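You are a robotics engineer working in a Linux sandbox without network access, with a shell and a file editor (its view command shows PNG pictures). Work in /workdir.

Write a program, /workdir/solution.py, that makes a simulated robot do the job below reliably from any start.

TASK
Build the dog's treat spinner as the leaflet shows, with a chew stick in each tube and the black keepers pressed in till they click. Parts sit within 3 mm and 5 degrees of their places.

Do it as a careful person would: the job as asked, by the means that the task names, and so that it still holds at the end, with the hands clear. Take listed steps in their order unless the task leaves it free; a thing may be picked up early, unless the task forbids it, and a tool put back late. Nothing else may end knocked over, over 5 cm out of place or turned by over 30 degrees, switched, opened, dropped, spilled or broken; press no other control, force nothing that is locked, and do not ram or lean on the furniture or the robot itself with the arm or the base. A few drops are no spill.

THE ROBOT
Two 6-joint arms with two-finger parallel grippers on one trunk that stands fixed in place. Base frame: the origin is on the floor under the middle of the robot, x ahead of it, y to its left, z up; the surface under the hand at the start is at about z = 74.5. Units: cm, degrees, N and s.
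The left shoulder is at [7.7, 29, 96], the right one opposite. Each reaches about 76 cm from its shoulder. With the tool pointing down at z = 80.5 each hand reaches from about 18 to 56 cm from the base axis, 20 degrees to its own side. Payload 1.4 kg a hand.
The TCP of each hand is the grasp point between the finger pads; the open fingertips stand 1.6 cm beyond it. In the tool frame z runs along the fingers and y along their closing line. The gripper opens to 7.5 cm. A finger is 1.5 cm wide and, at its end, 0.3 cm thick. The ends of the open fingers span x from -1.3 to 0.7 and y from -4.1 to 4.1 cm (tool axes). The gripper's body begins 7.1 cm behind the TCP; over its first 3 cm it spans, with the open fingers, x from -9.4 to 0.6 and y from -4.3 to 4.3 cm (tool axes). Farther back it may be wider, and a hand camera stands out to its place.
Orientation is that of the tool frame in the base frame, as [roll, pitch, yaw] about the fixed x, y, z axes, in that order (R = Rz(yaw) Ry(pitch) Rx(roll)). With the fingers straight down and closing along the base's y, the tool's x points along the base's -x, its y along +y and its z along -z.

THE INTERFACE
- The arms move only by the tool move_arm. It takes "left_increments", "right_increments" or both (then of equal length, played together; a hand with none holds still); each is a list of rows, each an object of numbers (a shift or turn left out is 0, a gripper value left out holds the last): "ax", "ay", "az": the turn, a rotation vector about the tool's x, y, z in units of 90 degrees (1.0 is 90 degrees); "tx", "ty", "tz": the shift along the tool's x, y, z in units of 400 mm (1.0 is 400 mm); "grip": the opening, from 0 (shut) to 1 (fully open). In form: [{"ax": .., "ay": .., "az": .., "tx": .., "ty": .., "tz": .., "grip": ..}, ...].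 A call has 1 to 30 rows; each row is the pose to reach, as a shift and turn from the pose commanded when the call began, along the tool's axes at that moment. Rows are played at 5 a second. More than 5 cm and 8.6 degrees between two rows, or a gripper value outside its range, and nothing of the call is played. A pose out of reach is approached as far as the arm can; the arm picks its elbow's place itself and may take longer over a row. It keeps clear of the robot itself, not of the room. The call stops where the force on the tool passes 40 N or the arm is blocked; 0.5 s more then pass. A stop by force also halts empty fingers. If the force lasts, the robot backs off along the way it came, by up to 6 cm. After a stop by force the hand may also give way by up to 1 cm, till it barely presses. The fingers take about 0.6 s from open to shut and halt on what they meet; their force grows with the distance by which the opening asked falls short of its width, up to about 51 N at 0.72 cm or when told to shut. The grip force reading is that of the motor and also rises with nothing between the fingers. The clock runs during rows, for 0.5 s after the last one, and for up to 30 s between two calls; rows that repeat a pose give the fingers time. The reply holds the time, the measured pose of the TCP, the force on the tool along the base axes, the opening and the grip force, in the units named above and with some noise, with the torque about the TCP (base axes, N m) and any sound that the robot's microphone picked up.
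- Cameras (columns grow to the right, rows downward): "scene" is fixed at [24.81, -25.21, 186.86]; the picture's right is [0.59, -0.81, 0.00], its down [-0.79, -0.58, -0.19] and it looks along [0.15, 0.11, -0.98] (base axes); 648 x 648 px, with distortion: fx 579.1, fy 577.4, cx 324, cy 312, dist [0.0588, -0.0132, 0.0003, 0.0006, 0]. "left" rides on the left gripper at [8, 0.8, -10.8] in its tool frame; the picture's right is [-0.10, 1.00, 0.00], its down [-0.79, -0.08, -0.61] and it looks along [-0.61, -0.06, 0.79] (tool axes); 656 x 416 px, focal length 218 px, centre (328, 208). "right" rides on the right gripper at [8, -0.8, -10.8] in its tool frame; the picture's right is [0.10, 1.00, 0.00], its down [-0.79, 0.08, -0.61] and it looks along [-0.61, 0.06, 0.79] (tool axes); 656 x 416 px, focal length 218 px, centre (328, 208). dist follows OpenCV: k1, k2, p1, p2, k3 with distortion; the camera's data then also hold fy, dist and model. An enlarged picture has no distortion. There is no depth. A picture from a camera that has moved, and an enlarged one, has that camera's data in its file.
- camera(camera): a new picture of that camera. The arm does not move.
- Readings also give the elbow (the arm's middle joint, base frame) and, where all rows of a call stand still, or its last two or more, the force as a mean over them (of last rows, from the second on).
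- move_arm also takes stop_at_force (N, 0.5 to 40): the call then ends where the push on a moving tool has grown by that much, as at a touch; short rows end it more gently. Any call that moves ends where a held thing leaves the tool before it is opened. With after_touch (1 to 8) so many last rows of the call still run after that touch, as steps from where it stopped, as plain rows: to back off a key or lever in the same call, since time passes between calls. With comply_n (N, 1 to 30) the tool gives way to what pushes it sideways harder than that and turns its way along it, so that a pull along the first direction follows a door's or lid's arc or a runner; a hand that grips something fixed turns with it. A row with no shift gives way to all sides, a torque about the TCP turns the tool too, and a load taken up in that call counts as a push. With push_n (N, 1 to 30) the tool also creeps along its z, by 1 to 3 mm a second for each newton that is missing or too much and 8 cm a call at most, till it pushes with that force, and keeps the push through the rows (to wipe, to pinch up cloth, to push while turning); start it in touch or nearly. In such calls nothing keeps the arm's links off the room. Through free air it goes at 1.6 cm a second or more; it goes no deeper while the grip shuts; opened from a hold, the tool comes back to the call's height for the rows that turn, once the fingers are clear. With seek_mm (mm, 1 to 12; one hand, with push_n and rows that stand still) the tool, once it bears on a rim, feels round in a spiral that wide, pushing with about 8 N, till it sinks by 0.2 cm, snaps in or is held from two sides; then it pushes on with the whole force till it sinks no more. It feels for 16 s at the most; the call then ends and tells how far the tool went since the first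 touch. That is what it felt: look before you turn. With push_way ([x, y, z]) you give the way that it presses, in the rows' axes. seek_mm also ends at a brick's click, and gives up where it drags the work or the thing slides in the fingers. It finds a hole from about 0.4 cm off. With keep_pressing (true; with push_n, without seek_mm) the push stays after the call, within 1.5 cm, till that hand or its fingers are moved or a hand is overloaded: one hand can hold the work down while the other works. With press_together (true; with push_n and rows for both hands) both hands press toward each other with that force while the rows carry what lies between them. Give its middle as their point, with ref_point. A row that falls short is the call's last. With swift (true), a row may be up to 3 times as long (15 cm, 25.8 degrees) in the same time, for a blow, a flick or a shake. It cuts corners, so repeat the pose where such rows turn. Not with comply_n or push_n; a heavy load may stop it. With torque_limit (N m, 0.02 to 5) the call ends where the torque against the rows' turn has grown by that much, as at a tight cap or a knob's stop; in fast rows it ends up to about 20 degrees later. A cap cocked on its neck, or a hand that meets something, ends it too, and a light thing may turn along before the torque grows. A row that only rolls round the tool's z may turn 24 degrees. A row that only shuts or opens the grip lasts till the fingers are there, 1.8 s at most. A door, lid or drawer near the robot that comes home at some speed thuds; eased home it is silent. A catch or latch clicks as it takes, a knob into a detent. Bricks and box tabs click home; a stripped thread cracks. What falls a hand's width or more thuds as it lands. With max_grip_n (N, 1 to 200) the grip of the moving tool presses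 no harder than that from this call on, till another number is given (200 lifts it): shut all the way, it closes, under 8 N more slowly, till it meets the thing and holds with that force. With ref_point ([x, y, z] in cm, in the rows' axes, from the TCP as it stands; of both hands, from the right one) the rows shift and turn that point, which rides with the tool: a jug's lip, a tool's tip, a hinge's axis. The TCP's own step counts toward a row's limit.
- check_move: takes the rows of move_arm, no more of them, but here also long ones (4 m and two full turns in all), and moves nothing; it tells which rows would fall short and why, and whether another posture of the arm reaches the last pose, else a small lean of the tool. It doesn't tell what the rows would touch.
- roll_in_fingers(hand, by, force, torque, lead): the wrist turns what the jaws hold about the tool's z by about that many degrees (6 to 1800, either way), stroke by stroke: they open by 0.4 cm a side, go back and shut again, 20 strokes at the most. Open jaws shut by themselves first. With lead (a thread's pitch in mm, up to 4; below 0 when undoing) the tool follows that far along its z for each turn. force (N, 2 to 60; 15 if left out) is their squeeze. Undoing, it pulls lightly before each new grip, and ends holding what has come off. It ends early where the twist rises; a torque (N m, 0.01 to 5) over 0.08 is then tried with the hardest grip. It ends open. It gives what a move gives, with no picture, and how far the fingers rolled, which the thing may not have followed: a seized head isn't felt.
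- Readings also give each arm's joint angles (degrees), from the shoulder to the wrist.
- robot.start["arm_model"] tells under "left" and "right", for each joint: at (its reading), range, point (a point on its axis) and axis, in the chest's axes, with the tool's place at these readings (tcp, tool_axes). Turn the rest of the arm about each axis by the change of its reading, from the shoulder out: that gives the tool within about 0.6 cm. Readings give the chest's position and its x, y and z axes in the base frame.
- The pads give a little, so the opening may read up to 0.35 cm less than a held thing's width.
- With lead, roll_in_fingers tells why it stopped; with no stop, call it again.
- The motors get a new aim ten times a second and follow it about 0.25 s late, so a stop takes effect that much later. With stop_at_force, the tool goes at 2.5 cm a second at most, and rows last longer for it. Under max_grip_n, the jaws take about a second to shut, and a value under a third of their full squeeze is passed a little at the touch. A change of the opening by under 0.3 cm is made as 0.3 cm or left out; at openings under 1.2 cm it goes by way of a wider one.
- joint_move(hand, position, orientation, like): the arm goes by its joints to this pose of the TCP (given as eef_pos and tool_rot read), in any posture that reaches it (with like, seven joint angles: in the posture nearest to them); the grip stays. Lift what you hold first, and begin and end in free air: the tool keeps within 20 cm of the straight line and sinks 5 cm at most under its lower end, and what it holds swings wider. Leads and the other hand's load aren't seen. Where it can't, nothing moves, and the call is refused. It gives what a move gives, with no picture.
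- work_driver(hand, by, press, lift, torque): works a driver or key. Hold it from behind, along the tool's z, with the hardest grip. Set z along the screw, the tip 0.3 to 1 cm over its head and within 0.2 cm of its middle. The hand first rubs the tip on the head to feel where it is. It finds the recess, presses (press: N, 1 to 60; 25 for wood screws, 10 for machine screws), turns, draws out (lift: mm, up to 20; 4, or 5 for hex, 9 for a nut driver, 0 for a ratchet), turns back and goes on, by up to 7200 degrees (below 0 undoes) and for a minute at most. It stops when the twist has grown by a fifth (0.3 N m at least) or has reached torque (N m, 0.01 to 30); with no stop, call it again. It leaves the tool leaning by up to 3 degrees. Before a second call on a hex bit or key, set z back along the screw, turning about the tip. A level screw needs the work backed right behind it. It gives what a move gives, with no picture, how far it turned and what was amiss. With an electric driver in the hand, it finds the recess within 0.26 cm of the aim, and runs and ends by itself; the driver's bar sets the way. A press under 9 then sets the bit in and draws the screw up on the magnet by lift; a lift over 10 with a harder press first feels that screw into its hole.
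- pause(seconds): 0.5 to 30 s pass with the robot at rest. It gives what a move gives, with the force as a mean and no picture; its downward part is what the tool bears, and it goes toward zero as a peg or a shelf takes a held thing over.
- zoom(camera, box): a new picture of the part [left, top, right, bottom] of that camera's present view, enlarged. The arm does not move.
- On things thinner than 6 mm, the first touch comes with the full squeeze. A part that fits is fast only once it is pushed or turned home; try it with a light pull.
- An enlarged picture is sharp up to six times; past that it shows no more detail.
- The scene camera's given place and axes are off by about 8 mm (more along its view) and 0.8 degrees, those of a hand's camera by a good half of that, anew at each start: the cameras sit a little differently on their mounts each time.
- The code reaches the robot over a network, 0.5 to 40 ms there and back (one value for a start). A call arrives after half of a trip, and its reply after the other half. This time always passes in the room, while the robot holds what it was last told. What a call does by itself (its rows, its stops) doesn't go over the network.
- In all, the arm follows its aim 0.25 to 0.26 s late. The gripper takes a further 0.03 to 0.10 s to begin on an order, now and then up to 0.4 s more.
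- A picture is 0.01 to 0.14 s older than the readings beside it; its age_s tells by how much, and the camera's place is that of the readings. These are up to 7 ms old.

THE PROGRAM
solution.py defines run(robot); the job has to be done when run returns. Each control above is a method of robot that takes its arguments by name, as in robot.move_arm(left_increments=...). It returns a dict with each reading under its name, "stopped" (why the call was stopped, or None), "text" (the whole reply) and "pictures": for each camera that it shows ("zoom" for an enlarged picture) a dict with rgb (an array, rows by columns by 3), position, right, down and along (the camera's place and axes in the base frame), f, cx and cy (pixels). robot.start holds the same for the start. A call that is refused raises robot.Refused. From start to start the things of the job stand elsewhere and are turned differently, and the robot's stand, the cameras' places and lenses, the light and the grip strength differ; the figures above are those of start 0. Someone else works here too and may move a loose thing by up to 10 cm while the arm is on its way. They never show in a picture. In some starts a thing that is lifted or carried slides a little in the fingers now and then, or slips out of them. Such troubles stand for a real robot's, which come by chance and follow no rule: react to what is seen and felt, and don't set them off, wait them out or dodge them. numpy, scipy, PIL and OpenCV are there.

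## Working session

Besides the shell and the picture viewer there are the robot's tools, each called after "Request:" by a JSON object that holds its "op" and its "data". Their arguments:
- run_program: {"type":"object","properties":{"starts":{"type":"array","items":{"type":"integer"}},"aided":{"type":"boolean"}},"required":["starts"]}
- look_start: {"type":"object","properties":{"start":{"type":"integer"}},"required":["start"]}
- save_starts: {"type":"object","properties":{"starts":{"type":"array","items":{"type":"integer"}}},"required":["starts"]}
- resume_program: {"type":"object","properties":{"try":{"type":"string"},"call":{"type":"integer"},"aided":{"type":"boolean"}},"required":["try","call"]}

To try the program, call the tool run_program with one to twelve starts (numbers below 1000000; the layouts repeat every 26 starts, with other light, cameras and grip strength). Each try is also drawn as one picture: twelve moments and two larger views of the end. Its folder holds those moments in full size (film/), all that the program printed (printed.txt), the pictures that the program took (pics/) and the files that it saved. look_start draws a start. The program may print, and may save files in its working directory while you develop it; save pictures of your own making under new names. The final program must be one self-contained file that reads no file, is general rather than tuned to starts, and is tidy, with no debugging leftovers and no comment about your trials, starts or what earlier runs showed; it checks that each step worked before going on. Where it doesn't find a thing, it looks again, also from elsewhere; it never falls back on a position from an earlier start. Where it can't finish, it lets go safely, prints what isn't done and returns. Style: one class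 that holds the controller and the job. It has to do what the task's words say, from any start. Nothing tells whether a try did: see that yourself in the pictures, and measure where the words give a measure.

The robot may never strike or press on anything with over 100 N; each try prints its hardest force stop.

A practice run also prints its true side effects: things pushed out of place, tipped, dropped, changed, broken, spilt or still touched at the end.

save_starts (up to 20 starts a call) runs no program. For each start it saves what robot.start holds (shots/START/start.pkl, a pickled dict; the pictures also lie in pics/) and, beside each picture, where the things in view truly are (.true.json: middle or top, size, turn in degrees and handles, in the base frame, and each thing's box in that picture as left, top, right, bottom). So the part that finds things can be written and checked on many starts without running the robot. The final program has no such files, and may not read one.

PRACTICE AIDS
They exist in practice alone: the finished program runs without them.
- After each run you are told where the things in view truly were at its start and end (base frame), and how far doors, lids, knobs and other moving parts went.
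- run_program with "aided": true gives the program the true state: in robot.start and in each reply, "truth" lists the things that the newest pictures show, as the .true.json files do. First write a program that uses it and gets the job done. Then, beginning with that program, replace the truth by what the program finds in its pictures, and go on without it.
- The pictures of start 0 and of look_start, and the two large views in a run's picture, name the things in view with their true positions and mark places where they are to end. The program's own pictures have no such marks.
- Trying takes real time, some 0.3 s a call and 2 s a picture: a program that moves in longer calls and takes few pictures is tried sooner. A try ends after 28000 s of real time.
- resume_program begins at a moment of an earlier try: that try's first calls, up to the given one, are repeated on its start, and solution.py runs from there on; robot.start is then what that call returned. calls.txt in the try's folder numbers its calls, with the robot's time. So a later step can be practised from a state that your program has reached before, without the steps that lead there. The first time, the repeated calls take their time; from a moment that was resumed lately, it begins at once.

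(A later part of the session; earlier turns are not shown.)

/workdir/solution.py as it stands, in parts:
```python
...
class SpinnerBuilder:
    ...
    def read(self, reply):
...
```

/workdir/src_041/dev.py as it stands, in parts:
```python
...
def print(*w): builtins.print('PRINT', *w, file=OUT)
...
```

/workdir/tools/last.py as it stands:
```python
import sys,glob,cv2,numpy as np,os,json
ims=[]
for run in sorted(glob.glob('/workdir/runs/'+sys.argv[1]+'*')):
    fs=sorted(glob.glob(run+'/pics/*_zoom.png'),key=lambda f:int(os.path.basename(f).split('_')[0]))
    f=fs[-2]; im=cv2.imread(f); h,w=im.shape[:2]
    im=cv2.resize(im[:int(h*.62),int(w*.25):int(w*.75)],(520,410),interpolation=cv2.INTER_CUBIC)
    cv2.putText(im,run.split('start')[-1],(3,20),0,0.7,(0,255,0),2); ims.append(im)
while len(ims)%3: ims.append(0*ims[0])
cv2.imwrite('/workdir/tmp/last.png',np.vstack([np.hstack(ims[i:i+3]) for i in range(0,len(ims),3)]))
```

Request:
{"op": "run_program", "data": {"starts": [3031,3032,3034,3038,3089]}}

```text
start 3031: the program ran to its end; ended at 1069 s after 966 calls; force stops 0; side effects: none; picture: runs/042_start3031/film.png
truly, at the start (base frame, cm): forked post middle [34.8, 9.3, 76.2], turned -31.0 degrees; forked post middle [53.3, 23.4, 76.2], turned -65.0 degrees; forked post middle [34.7, 19.1, 81.5], turned -74.0 degrees; forked post middle [51.5, 7.3, 78.0], turned -90.0 degrees; treat tube middle [51.3, -36.1, 80.0], turned -160.0 degrees; chew stick middle [38.2, -28.5, 80.1], turned -90.0 degrees; treat tube middle [53.8, -28.3, 80.0], turned 89.0 degrees; chew stick middle [38.2, -35.5, 80.1], turned -90.0 degrees; treat tube middle [42.7, -55.7, 76.4], turned -163.0 degrees; chew stick middle [38.2, -42.5, 80.1],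 turned -90.0 degrees; axle keeper middle [33.9, 27.5, 76.2], turned 172.0 degrees; axle keeper middle [42.2, 20.5, 76.2], turned -21.0 degrees; axle keeper middle [34.3, -8.2, 76.2], turned -136.0 degrees; axle keeper middle [38.9, 0.7, 76.2], turned 93.0 degrees; spinner work board middle [50.7, -7.5, 75.9], turned -90.0 degrees; spinner base middle [50.7, -7.5, 76.4], turned -90.0 degrees
truly, at the end (base frame, cm): forked post middle [50.7, 1.8, 82.1], turned -90.0 degrees; forked post middle [50.7, -4.4, 82.1], turned -90.0 degrees; forked post middle [50.7, -10.6, 82.1], turned -90.0 degrees; forked post middle [50.7, -16.8, 82.1], turned 90.0 degrees; treat tube middle [50.8, -1.3, 84.6], turned -90.0 degrees; chew stick middle [50.7, -1.3, 86.1], turned -105.0 degrees; treat tube middle [50.8, -7.6, 84.6], turned 90.0 degrees; chew stick middle [50.8, -13.6, 86.1], turned 31.0 degrees; treat tube middle [50.7, -13.7, 84.6], turned -90.0 degrees; chew stick middle [50.7, -7.6, 86.1], turned -74.0 degrees; axle keeper middle [50.7, 1.8, 88.5], turned 90.0 degrees; axle keeper middle [50.7, -4.4, 88.5], turned 90.0 degrees; axle keeper middle [50.7, -16.8, 88.5], turned -90.0 degrees; axle keeper middle [50.7, -10.6, 88.5], turned 90.0 degrees; tea towel middle [25.0, 70.2, 88.2], its own corners [[8.3, 81.5, 88.0], [8.5, 81.1, 88.2], [9.2, 81.2, 88.3], [9.6, 81.2, 88.6]], 27% lying open; ironing board middle [15.0, 70.0, 43.9], turned 0.0 degrees
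The keeper is not where it was.
The spinner is built.

start 3032: the program ran to its end; ended at 973 s after 804 calls; force stops 0; side effects: none; picture: runs/042_start3032/film.png
truly, at the start (base frame, cm): forked post middle [54.7, 37.0, 76.2], turned -74.0 degrees; forked post middle [36.0, 43.1, 75.7], turned 49.0 degrees; forked post middle [52.6, 24.5, 76.2], turned -84.0 degrees; forked post middle [42.5, 42.9, 76.2], turned 46.0 degrees; treat tube middle [48.8, -51.5, 76.4], turned 179.0 degrees; chew stick middle [38.2, -23.5, 80.1], turned -90.0 degrees; treat tube middle [49.1, -24.3, 80.0], turned -138.0 degrees; chew stick middle [38.2, -30.5, 80.1], turned -90.0 degrees; treat tube middle [55.2, -32.1, 80.0], turned 91.0 degrees; chew stick middle [38.2, -37.5, 80.1], turned -90.0 degrees; axle keeper middle [38.3, 6.9, 76.2], turned -92.0 degrees; axle keeper middle [33.0, 39.6, 75.4], turned 147.0 degrees; axle keeper middle [37.1, 13.8, 76.2], turned -106.0 degrees; axle keeper middle [55.2, 15.1, 76.2], turned -114.0 degrees; spinner work board middle [50.7, -2.5, 75.9], turned -90.0 degrees; spinner base middle [50.7, -2.5, 76.4], turned -90.0 degrees
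truly, at the end (base frame, cm): forked post middle [50.7, -11.8, 82.1], turned 89.0 degrees; forked post middle [50.7, 0.6, 82.1], turned 90.0 degrees; forked post middle [50.7, -5.6, 82.1], turned -90.0 degrees; forked post middle [50.7, 6.8, 82.1], turned 90.0 degrees; treat tube middle [50.7, 3.7, 84.6], turned -90.0 degrees; chew stick middle [50.7, 3.7, 86.1], turned -89.0 degrees; treat tube middle [50.7, -2.5, 84.6], turned -90.0 degrees; chew stick middle [50.7, -8.7, 86.1], turned -14.0 degrees; treat tube middle [50.7, -8.7, 84.6], turned 90.0 degrees; chew stick middle [50.8, -2.5, 86.1], turned 179.0 degrees; axle keeper middle [50.7, -5.6, 88.5], turned 89.0 degrees; axle keeper middle [50.7, -11.8, 88.5], turned -91.0 degrees; axle keeper middle [50.7, 0.6, 88.5], turned 90.0 degrees; axle keeper middle [50.7, 6.8, 88.5], turned 90.0 degrees; ironing board middle [15.0, 75.0, 43.9], turned 0.0 degrees
The spinner is built.

start 3034: the program ran to its end; ended at 1193 s after 1027 calls; force stops 0; side effects: none; picture: runs/042_start3034/film.png
truly, at the start (base frame, cm): forked post middle [50.4, 33.0, 81.5], turned 167.0 degrees; forked post middle [52.9, 24.6, 76.2], turned -68.0 degrees; forked post middle [54.8, 15.3, 76.2], turned 12.0 degrees; forked post middle [38.2, 12.5, 77.4], turned -35.0 degrees; treat tube middle [35.3, -50.9, 76.4], turned 176.0 degrees; chew stick middle [38.2, -23.5, 80.1], turned -90.0 degrees; treat tube middle [34.1, -9.3, 80.0], turned 118.0 degrees; chew stick middle [38.2, -30.5, 80.1], turned -90.0 degrees; treat tube middle [54.1, -28.6, 80.0], turned 132.0 degrees; chew stick middle [38.2, -37.5, 80.1], turned -90.0 degrees; axle keeper middle [43.1, 33.9, 76.2], turned -23.0 degrees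; axle keeper middle [32.6, 19.0, 75.8], turned -178.0 degrees; axle keeper middle [38.2, 23.7, 76.6], turned -90.0 degrees; axle keeper middle [36.7, 13.9, 76.2], turned -79.0 degrees; tea towel middle [25.0, 75.2, 88.2], its own corners [[8.3, 86.5, 88.0], [8.5, 86.1, 88.2], [9.2, 86.2, 88.3], [9.6, 86.2, 88.6]], 27% lying open; spinner base middle [50.7, -2.5, 76.4], turned -90.0 degrees
truly, at the end (base frame, cm): forked post middle [50.7, -11.8, 82.1], turned -90.0 degrees; forked post middle [50.7, -5.6, 82.1], turned -90.0 degrees; forked post middle [50.7, 0.6, 82.1], turned -90.0 degrees; forked post middle [50.7, 6.8, 82.1], turned 90.0 degrees; treat tube middle [50.7, 3.7, 84.6], turned -90.0 degrees; chew stick middle [50.6, -2.6, 86.1], turned -119.0 degrees; treat tube middle [50.7, -2.5, 84.6], turned 90.0 degrees; chew stick middle [50.7, -8.8, 86.1], turned -75.0 degrees; treat tube middle [50.7, -8.7, 84.6], turned -90.0 degrees; chew stick middle [50.7, 3.6, 86.1], turned -90.0 degrees; axle keeper middle [50.7, 0.6, 88.5], turned 90.0 degrees; axle keeper middle [50.7, -11.8, 88.5], turned -90.0 degrees; axle keeper middle [50.7, -5.6, 88.5], turned -91.0 degrees; axle keeper middle [50.7, 6.8, 88.5], turned 90.0 degrees; tea towel middle [25.0, 75.2, 88.2], its own corners [[8.3, 86.5, 88.0], [8.5, 86.1, 88.2], [9.2, 86.2, 88.3], [9.6, 86.2, 88.6]], 27% lying open; ironing board middle [15.0, 75.0, 43.9], turned 0.0 degrees
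The spinner is built.

start 3038: the program ran to its end; ended at 996 s after 874 calls; force stops 0; side effects: none; picture: runs/042_start3038/film.png
truly, at the start (base frame, cm): forked post middle [53.3, 19.2, 81.5], turned -65.0 degrees; forked post middle [49.1, 5.2, 77.5], turned 66.0 degrees; forked post middle [32.9, -4.0, 76.2], turned -89.0 degrees; forked post middle [53.6, 24.5, 81.5], turned 124.0 degrees; treat tube middle [43.6, -44.0, 80.0], turned 101.0 degrees; chew stick middle [33.2, -33.5, 80.1], turned -90.0 degrees; treat tube middle [33.3, -13.3, 80.0], turned 87.0 degrees; chew stick middle [33.2, -40.5, 80.1], turned -90.0 degrees; treat tube middle [28.2, -61.8, 76.4], turned -18.0 degrees; chew stick middle [33.2, -47.5, 80.1], turned -90.0 degrees; axle keeper middle [29.4, 27.4, 76.2], turned 153.0 degrees; axle keeper middle [44.5, 4.6, 76.2], turned -39.0 degrees; axle keeper middle [36.8, 6.1, 76.2], turned 104.0 degrees; axle keeper middle [30.3, 4.5, 76.2], turned -6.0 degrees; tea towel middle [20.0, 65.2, 88.2], its own corners [[3.3, 76.5, 88.0], [3.5, 76.1, 88.2], [4.2, 76.2, 88.3], [4.6, 76.2, 88.6]], 27% lying open; spinner base middle [45.7, -12.5, 76.4], turned -90.0 degrees
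truly, at the end (base frame, cm): forked post middle [45.7, -9.4, 82.1], turned -90.0 degrees; forked post middle [45.7, -21.8, 82.1], turned -90.0 degrees; forked post middle [45.7, -3.2, 82.1], turned -90.0 degrees; forked post middle [45.7, -15.6, 82.1], turned 90.0 degrees; treat tube middle [45.7, -6.3, 84.6], turned -90.0 degrees; chew stick middle [45.7, -18.7, 86.1], turned -136.0 degrees; treat tube middle [45.7, -12.6, 84.6], turned 90.0 degrees; chew stick middle [45.8, -12.6, 86.1], turned -74.0 degrees; treat tube middle [45.8, -18.7, 84.6], turned -90.0 degrees; chew stick middle [45.8, -6.3, 86.1], turned -17.0 degrees; axle keeper middle [45.7, -15.6, 88.5], turned 90.0 degrees; axle keeper middle [45.7, -9.4, 88.5], turned 90.0 degrees; axle keeper middle [45.7, -3.2, 88.5], turned 90.0 degrees; axle keeper middle [45.7, -21.8, 88.5], turned -90.0 degrees; tea towel middle [20.0, 65.2, 88.2], its own corners [[3.3, 76.5, 88.0], [3.5, 76.1, 88.2], [4.2, 76.2, 88.3], [4.6, 76.2, 88.6]], 27% lying open; ironing board middle [10.0, 65.0, 43.9], turned 0.0 degrees
The spinner is built.

start 3089: the program ran to its end; ended at 1719 s after 1490 calls; force stops 0; side effects: none; picture: runs/042_start3089/film.png
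truly, at the start (base frame, cm): forked post middle [45.3, 14.1, 77.0], turned 180.0 degrees; forked post middle [42.2, 21.9, 75.9], turned 0.0 degrees; forked post middle [46.0, -3.6, 76.2], turned -11.0 degrees; forked post middle [63.5, 10.7, 76.2], turned -148.0 degrees; treat tube middle [49.4, -55.3, 76.4], turned 169.0 degrees; chew stick middle [48.2, -28.5, 80.1], turned -90.0 degrees; treat tube middle [45.2, -10.7, 80.0], turned -131.0 degrees; chew stick middle [48.2, -35.5, 80.1], turned -90.0 degrees; treat tube middle [59.6, -34.8, 80.0], turned -69.0 degrees; chew stick middle [48.2, -42.5, 80.1], turned -90.0 degrees; axle keeper middle [44.0, 4.9, 76.2], turned -164.0 degrees; axle keeper middle [66.1, 24.5, 76.2], turned -46.0 degrees; axle keeper middle [45.4, 10.2, 76.2], turned 107.0 degrees; axle keeper middle [52.6, 22.4, 76.2], turned 160.0 degrees; tea towel middle [35.0, 70.2, 88.2], its own corners [[18.3, 81.5, 88.0], [18.5, 81.1, 88.2], [19.2, 81.2, 88.3], [19.6, 81.2, 88.6]], 27% lying open; ironing board middle [25.0, 70.0, 43.9], turned 0.0 degrees
truly, at the end (base frame, cm): forked post middle [60.8, -4.4, 82.1], turned 90.0 degrees; forked post middle [60.8, -10.6, 82.1], turned -90.0 degrees; forked post middle [60.7, -16.8, 82.1], turned 90.0 degrees; forked post middle [60.7, 1.8, 82.1], turned -90.0 degrees; treat tube middle [60.7, -1.4, 84.6], turned -90.0 degrees; chew stick middle [60.7, -13.7, 86.1], turned -91.0 degrees; treat tube middle [60.8, -7.5, 84.6], turned -90.0 degrees; chew stick middle [60.7, -7.6, 86.1], turned -30.0 degrees; treat tube middle [60.8, -13.6, 84.6], turned -91.0 degrees; chew stick middle [60.9, -1.4, 86.1], turned -61.0 degrees; axle keeper middle [60.7, -16.8, 88.5], turned 90.0 degrees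; axle keeper middle [60.8, -4.4, 88.5], turned 90.0 degrees; axle keeper middle [60.8, -10.6, 88.5], turned 90.0 degrees; axle keeper middle [60.7, 1.8, 88.5], turned 90.0 degrees; tea towel middle [35.0, 70.2, 88.2], its own corners [[18.3, 81.5, 88.0], [18.5, 81.1, 88.2], [19.2, 81.2, 88.3], [19.6, 81.2, 88.6]], 27% lying open; ironing board middle [25.0, 70.0, 43.9], turned 0.0 degrees
Stopped: stopped in row 4 (right hand): the held thing left the tool; the commanded pose is now the measured one
The tube is not where it was.
Stopped: there is no clear way
Stopped: stopped in row 6 (right hand): the held thing left the tool; the commanded pose is now the measured one
The tube is not where it was.
The spinner is built.
```

```bash
cd /workdir; for r in runs/041* runs/042*; do cmp solution.py $r/solution.py || echo DIFF $r; done; grep -n "open(\|pickle\|truth\|import " solution.py; for r in runs/041* runs/042*; do b=$(basename $r); echo -n "$b drops $(grep -c 'left the tool' $r/printed.txt) "; timeout 100 python3 tools/swing.py $b | python3 -c "
import sys
m=[None]*3
for s in sys.stdin.read().replace('\n',' ').split('|'):
    w=s.split()
    if len(w)==7 and float(w[3])>0.6:
        for k in range(3):
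            if w[4+k]!='-': m[k]=max(m[k] or 0,abs(float(w[4+k])))
print('widest tilt',m)"; done; python3 tools/last.py '04[12]'
```

```text
8:import collections
9:import functools
10:import itertools
11:from types import SimpleNamespace as Record
13:import cv2
14:import numpy as np
15:from scipy.spatial import ConvexHull, cKDTree
16:from scipy.spatial.transform import Rotation
041_start3020 drops 0 widest tilt [0.4, 0.4, 0.2]
041_start3024 drops 1 widest tilt [0.9, 1.1, 1.1]
041_start3025 drops 2 widest tilt [1.0, 0.7, 0.9]
041_start3028 drops 1 widest tilt [2.1, 2.0, 0.8]
041_start3029 drops 0 widest tilt [0.5, 0.5, 1.4]
042_start3031 drops 0 widest tilt [1.5, 0.9, 0.4]
042_start3032 drops 0 widest tilt [0.7, 1.0, 0.7]
042_start3034 drops 0 widest tilt [1.1, 1.8, 2.2]
042_start3038 drops 0 widest tilt [2.4, 0.7, 1.0]
042_start3089 drops 2 widest tilt [1.2, 1.0, 0.3]
```

View /workdir/tmp/last.png

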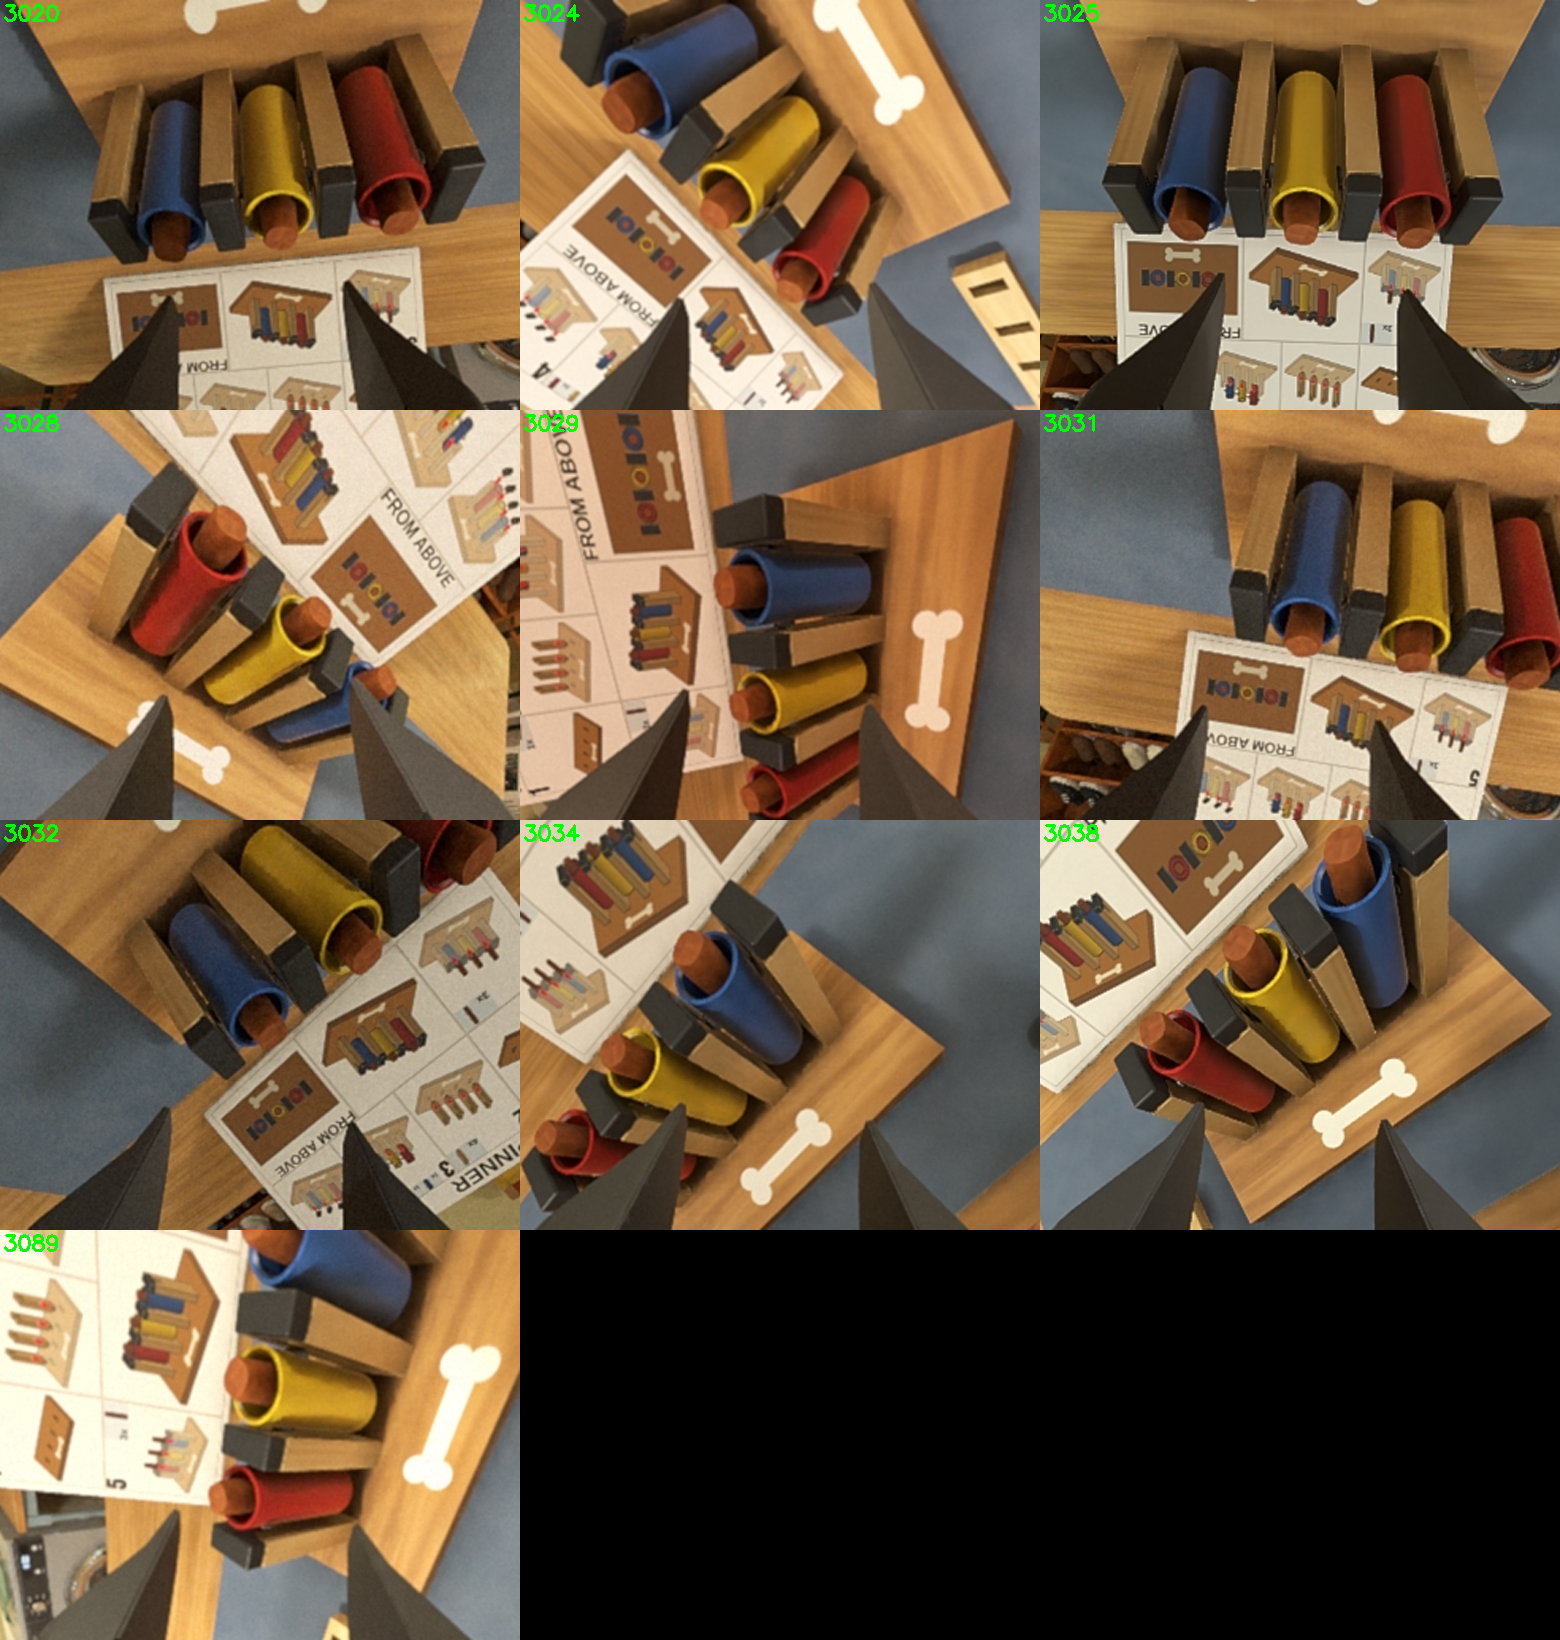

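```bash
cd /workdir && cmp solution.py solution_041.py && echo identical && python3 -m py_compile solution.py && echo compiles && wc -l solution.py && grep -nE "open\(|pickle|imwrite|imread|truth|np\.load|np\.save" solution.py; grep -nE "^class |^def |^import |^from " solution.py
```

```text
identical
compiles
2033 solution.py
8:import collections
9:import functools
10:import itertools
11:from types import SimpleNamespace as Record
13:import cv2
14:import numpy as np
15:from scipy.spatial import ConvexHull, cKDTree
16:from scipy.spatial.transform import Rotation
24:def rot(axis, angle):
36:def pose(R, p=(0, 0, 0)):
42:def shift(p):
46:def inverse(T):
51:def apply(T, points):
56:def twist(v, pivot):
62:def difference(A, B):
68:def within(A, B, limits):
74:def apart(A, B):
80:def likeness(poses, T):
85:def spread(shifts, turns, R=np.eye(3)):
91:def unit(v):
97:def box(x, y, z):
102:def drum(radius, low, high, sides=32):
107:def convex(points):
115:def outside(solid, points):
120:def sample_edges(edges, step):
133:def thinned(points, step):
137:def make_shape(pieces, step, marks=(), blocks=(), hollows=(), blur=0.02):
167:def with_edges(shape, keep):
174:def oblong(x, y, z, half_x, half_y):
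178:def arc(radius, z, first=0, last=360):
183:def rounded(corners, radius):
202:def plank_shape(pieces, holes, marks=(), blocks=None, hollows=()):
209:def board_shape():
217:def base_shape():
223:def post_shape():
230:def keeper_shape():
238:def tube_shape(foot=-4.75):
246:def stick_shape():
266:def arm_frames(hand, q):
275:def solve_arm(hand, T):
293:def joint_torques(hand, q, point, force):
301:def wrist_reach(q):
307:def joint_margin(q):
314:def hand_pieces(opening):
323:def fingertip_shape():
331:def hand_balls(width, gap):
356:def arm_balls(hand, q):
378:def like_turns(kind):
385:def grasp_lines(kind):
407:def grasps(kind):
441:def place(T, cost=0.0, entry=0.0, proud=0.0, way=(0, 0, 3.0), seat=False, pressed=False):
447:def lifted(T, height=3.5):
452:def slid_down(shape, T, hold, tilts):
459:def mouth_of(spot, kind):
464:def askew(spot, part):
474:def seats(kind):
483:def fingertip_turns(step):
490:def pushed(part, contact, way):
500:def column(points):
507:def clearance(centres, radii, obstacles, horizon=1.0):
526:def camera_pose(picture):
531:def make_tile(picture, view):
561:def make_view(T, picture, blinds=()):
568:def edge_keys(uv, angle):
572:def distance_maps(tile):
584:def project(tile, points, ways=None):
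594:def pixel_index(tile, uv):
600:def hidden(points, eye, things):
621:def visible_edges(thing, eye):
630:def sightings(thing, views, screens):
645:def edge_match(seen, motions, slack, most=60):
661:def search_motion(seen, pivot, cov, slack, rng, tries=400, rounds=6, most=60):
673:def level_motions(seen, pivot, reach, turn):
684:def nearest_edges(tile, uv, angle, limit):
691:def refine_motion(seen, pivot, cov, v, slack):
714:def edge_share(seen):
729:def fit_pose(thing, views, screens, cov, slack, rng=None, tries=300):
754:def has_colour(rgb, mat, colour):
759:def colours_at(points, view, screens):
766:def colour_share(part, views, screens):
773:def nearest_views(views, T):
777:def resting_turns(kind):
792:def axial_moves(kind):
800:def look_alikes(kind):
809:def evidence(views, low, high, colours, known):
841:def likely_poses(kind, edges, colour, low):
872:def overlap(part, others):
886:class SpinnerBuilder:
2032:def run(robot):
```

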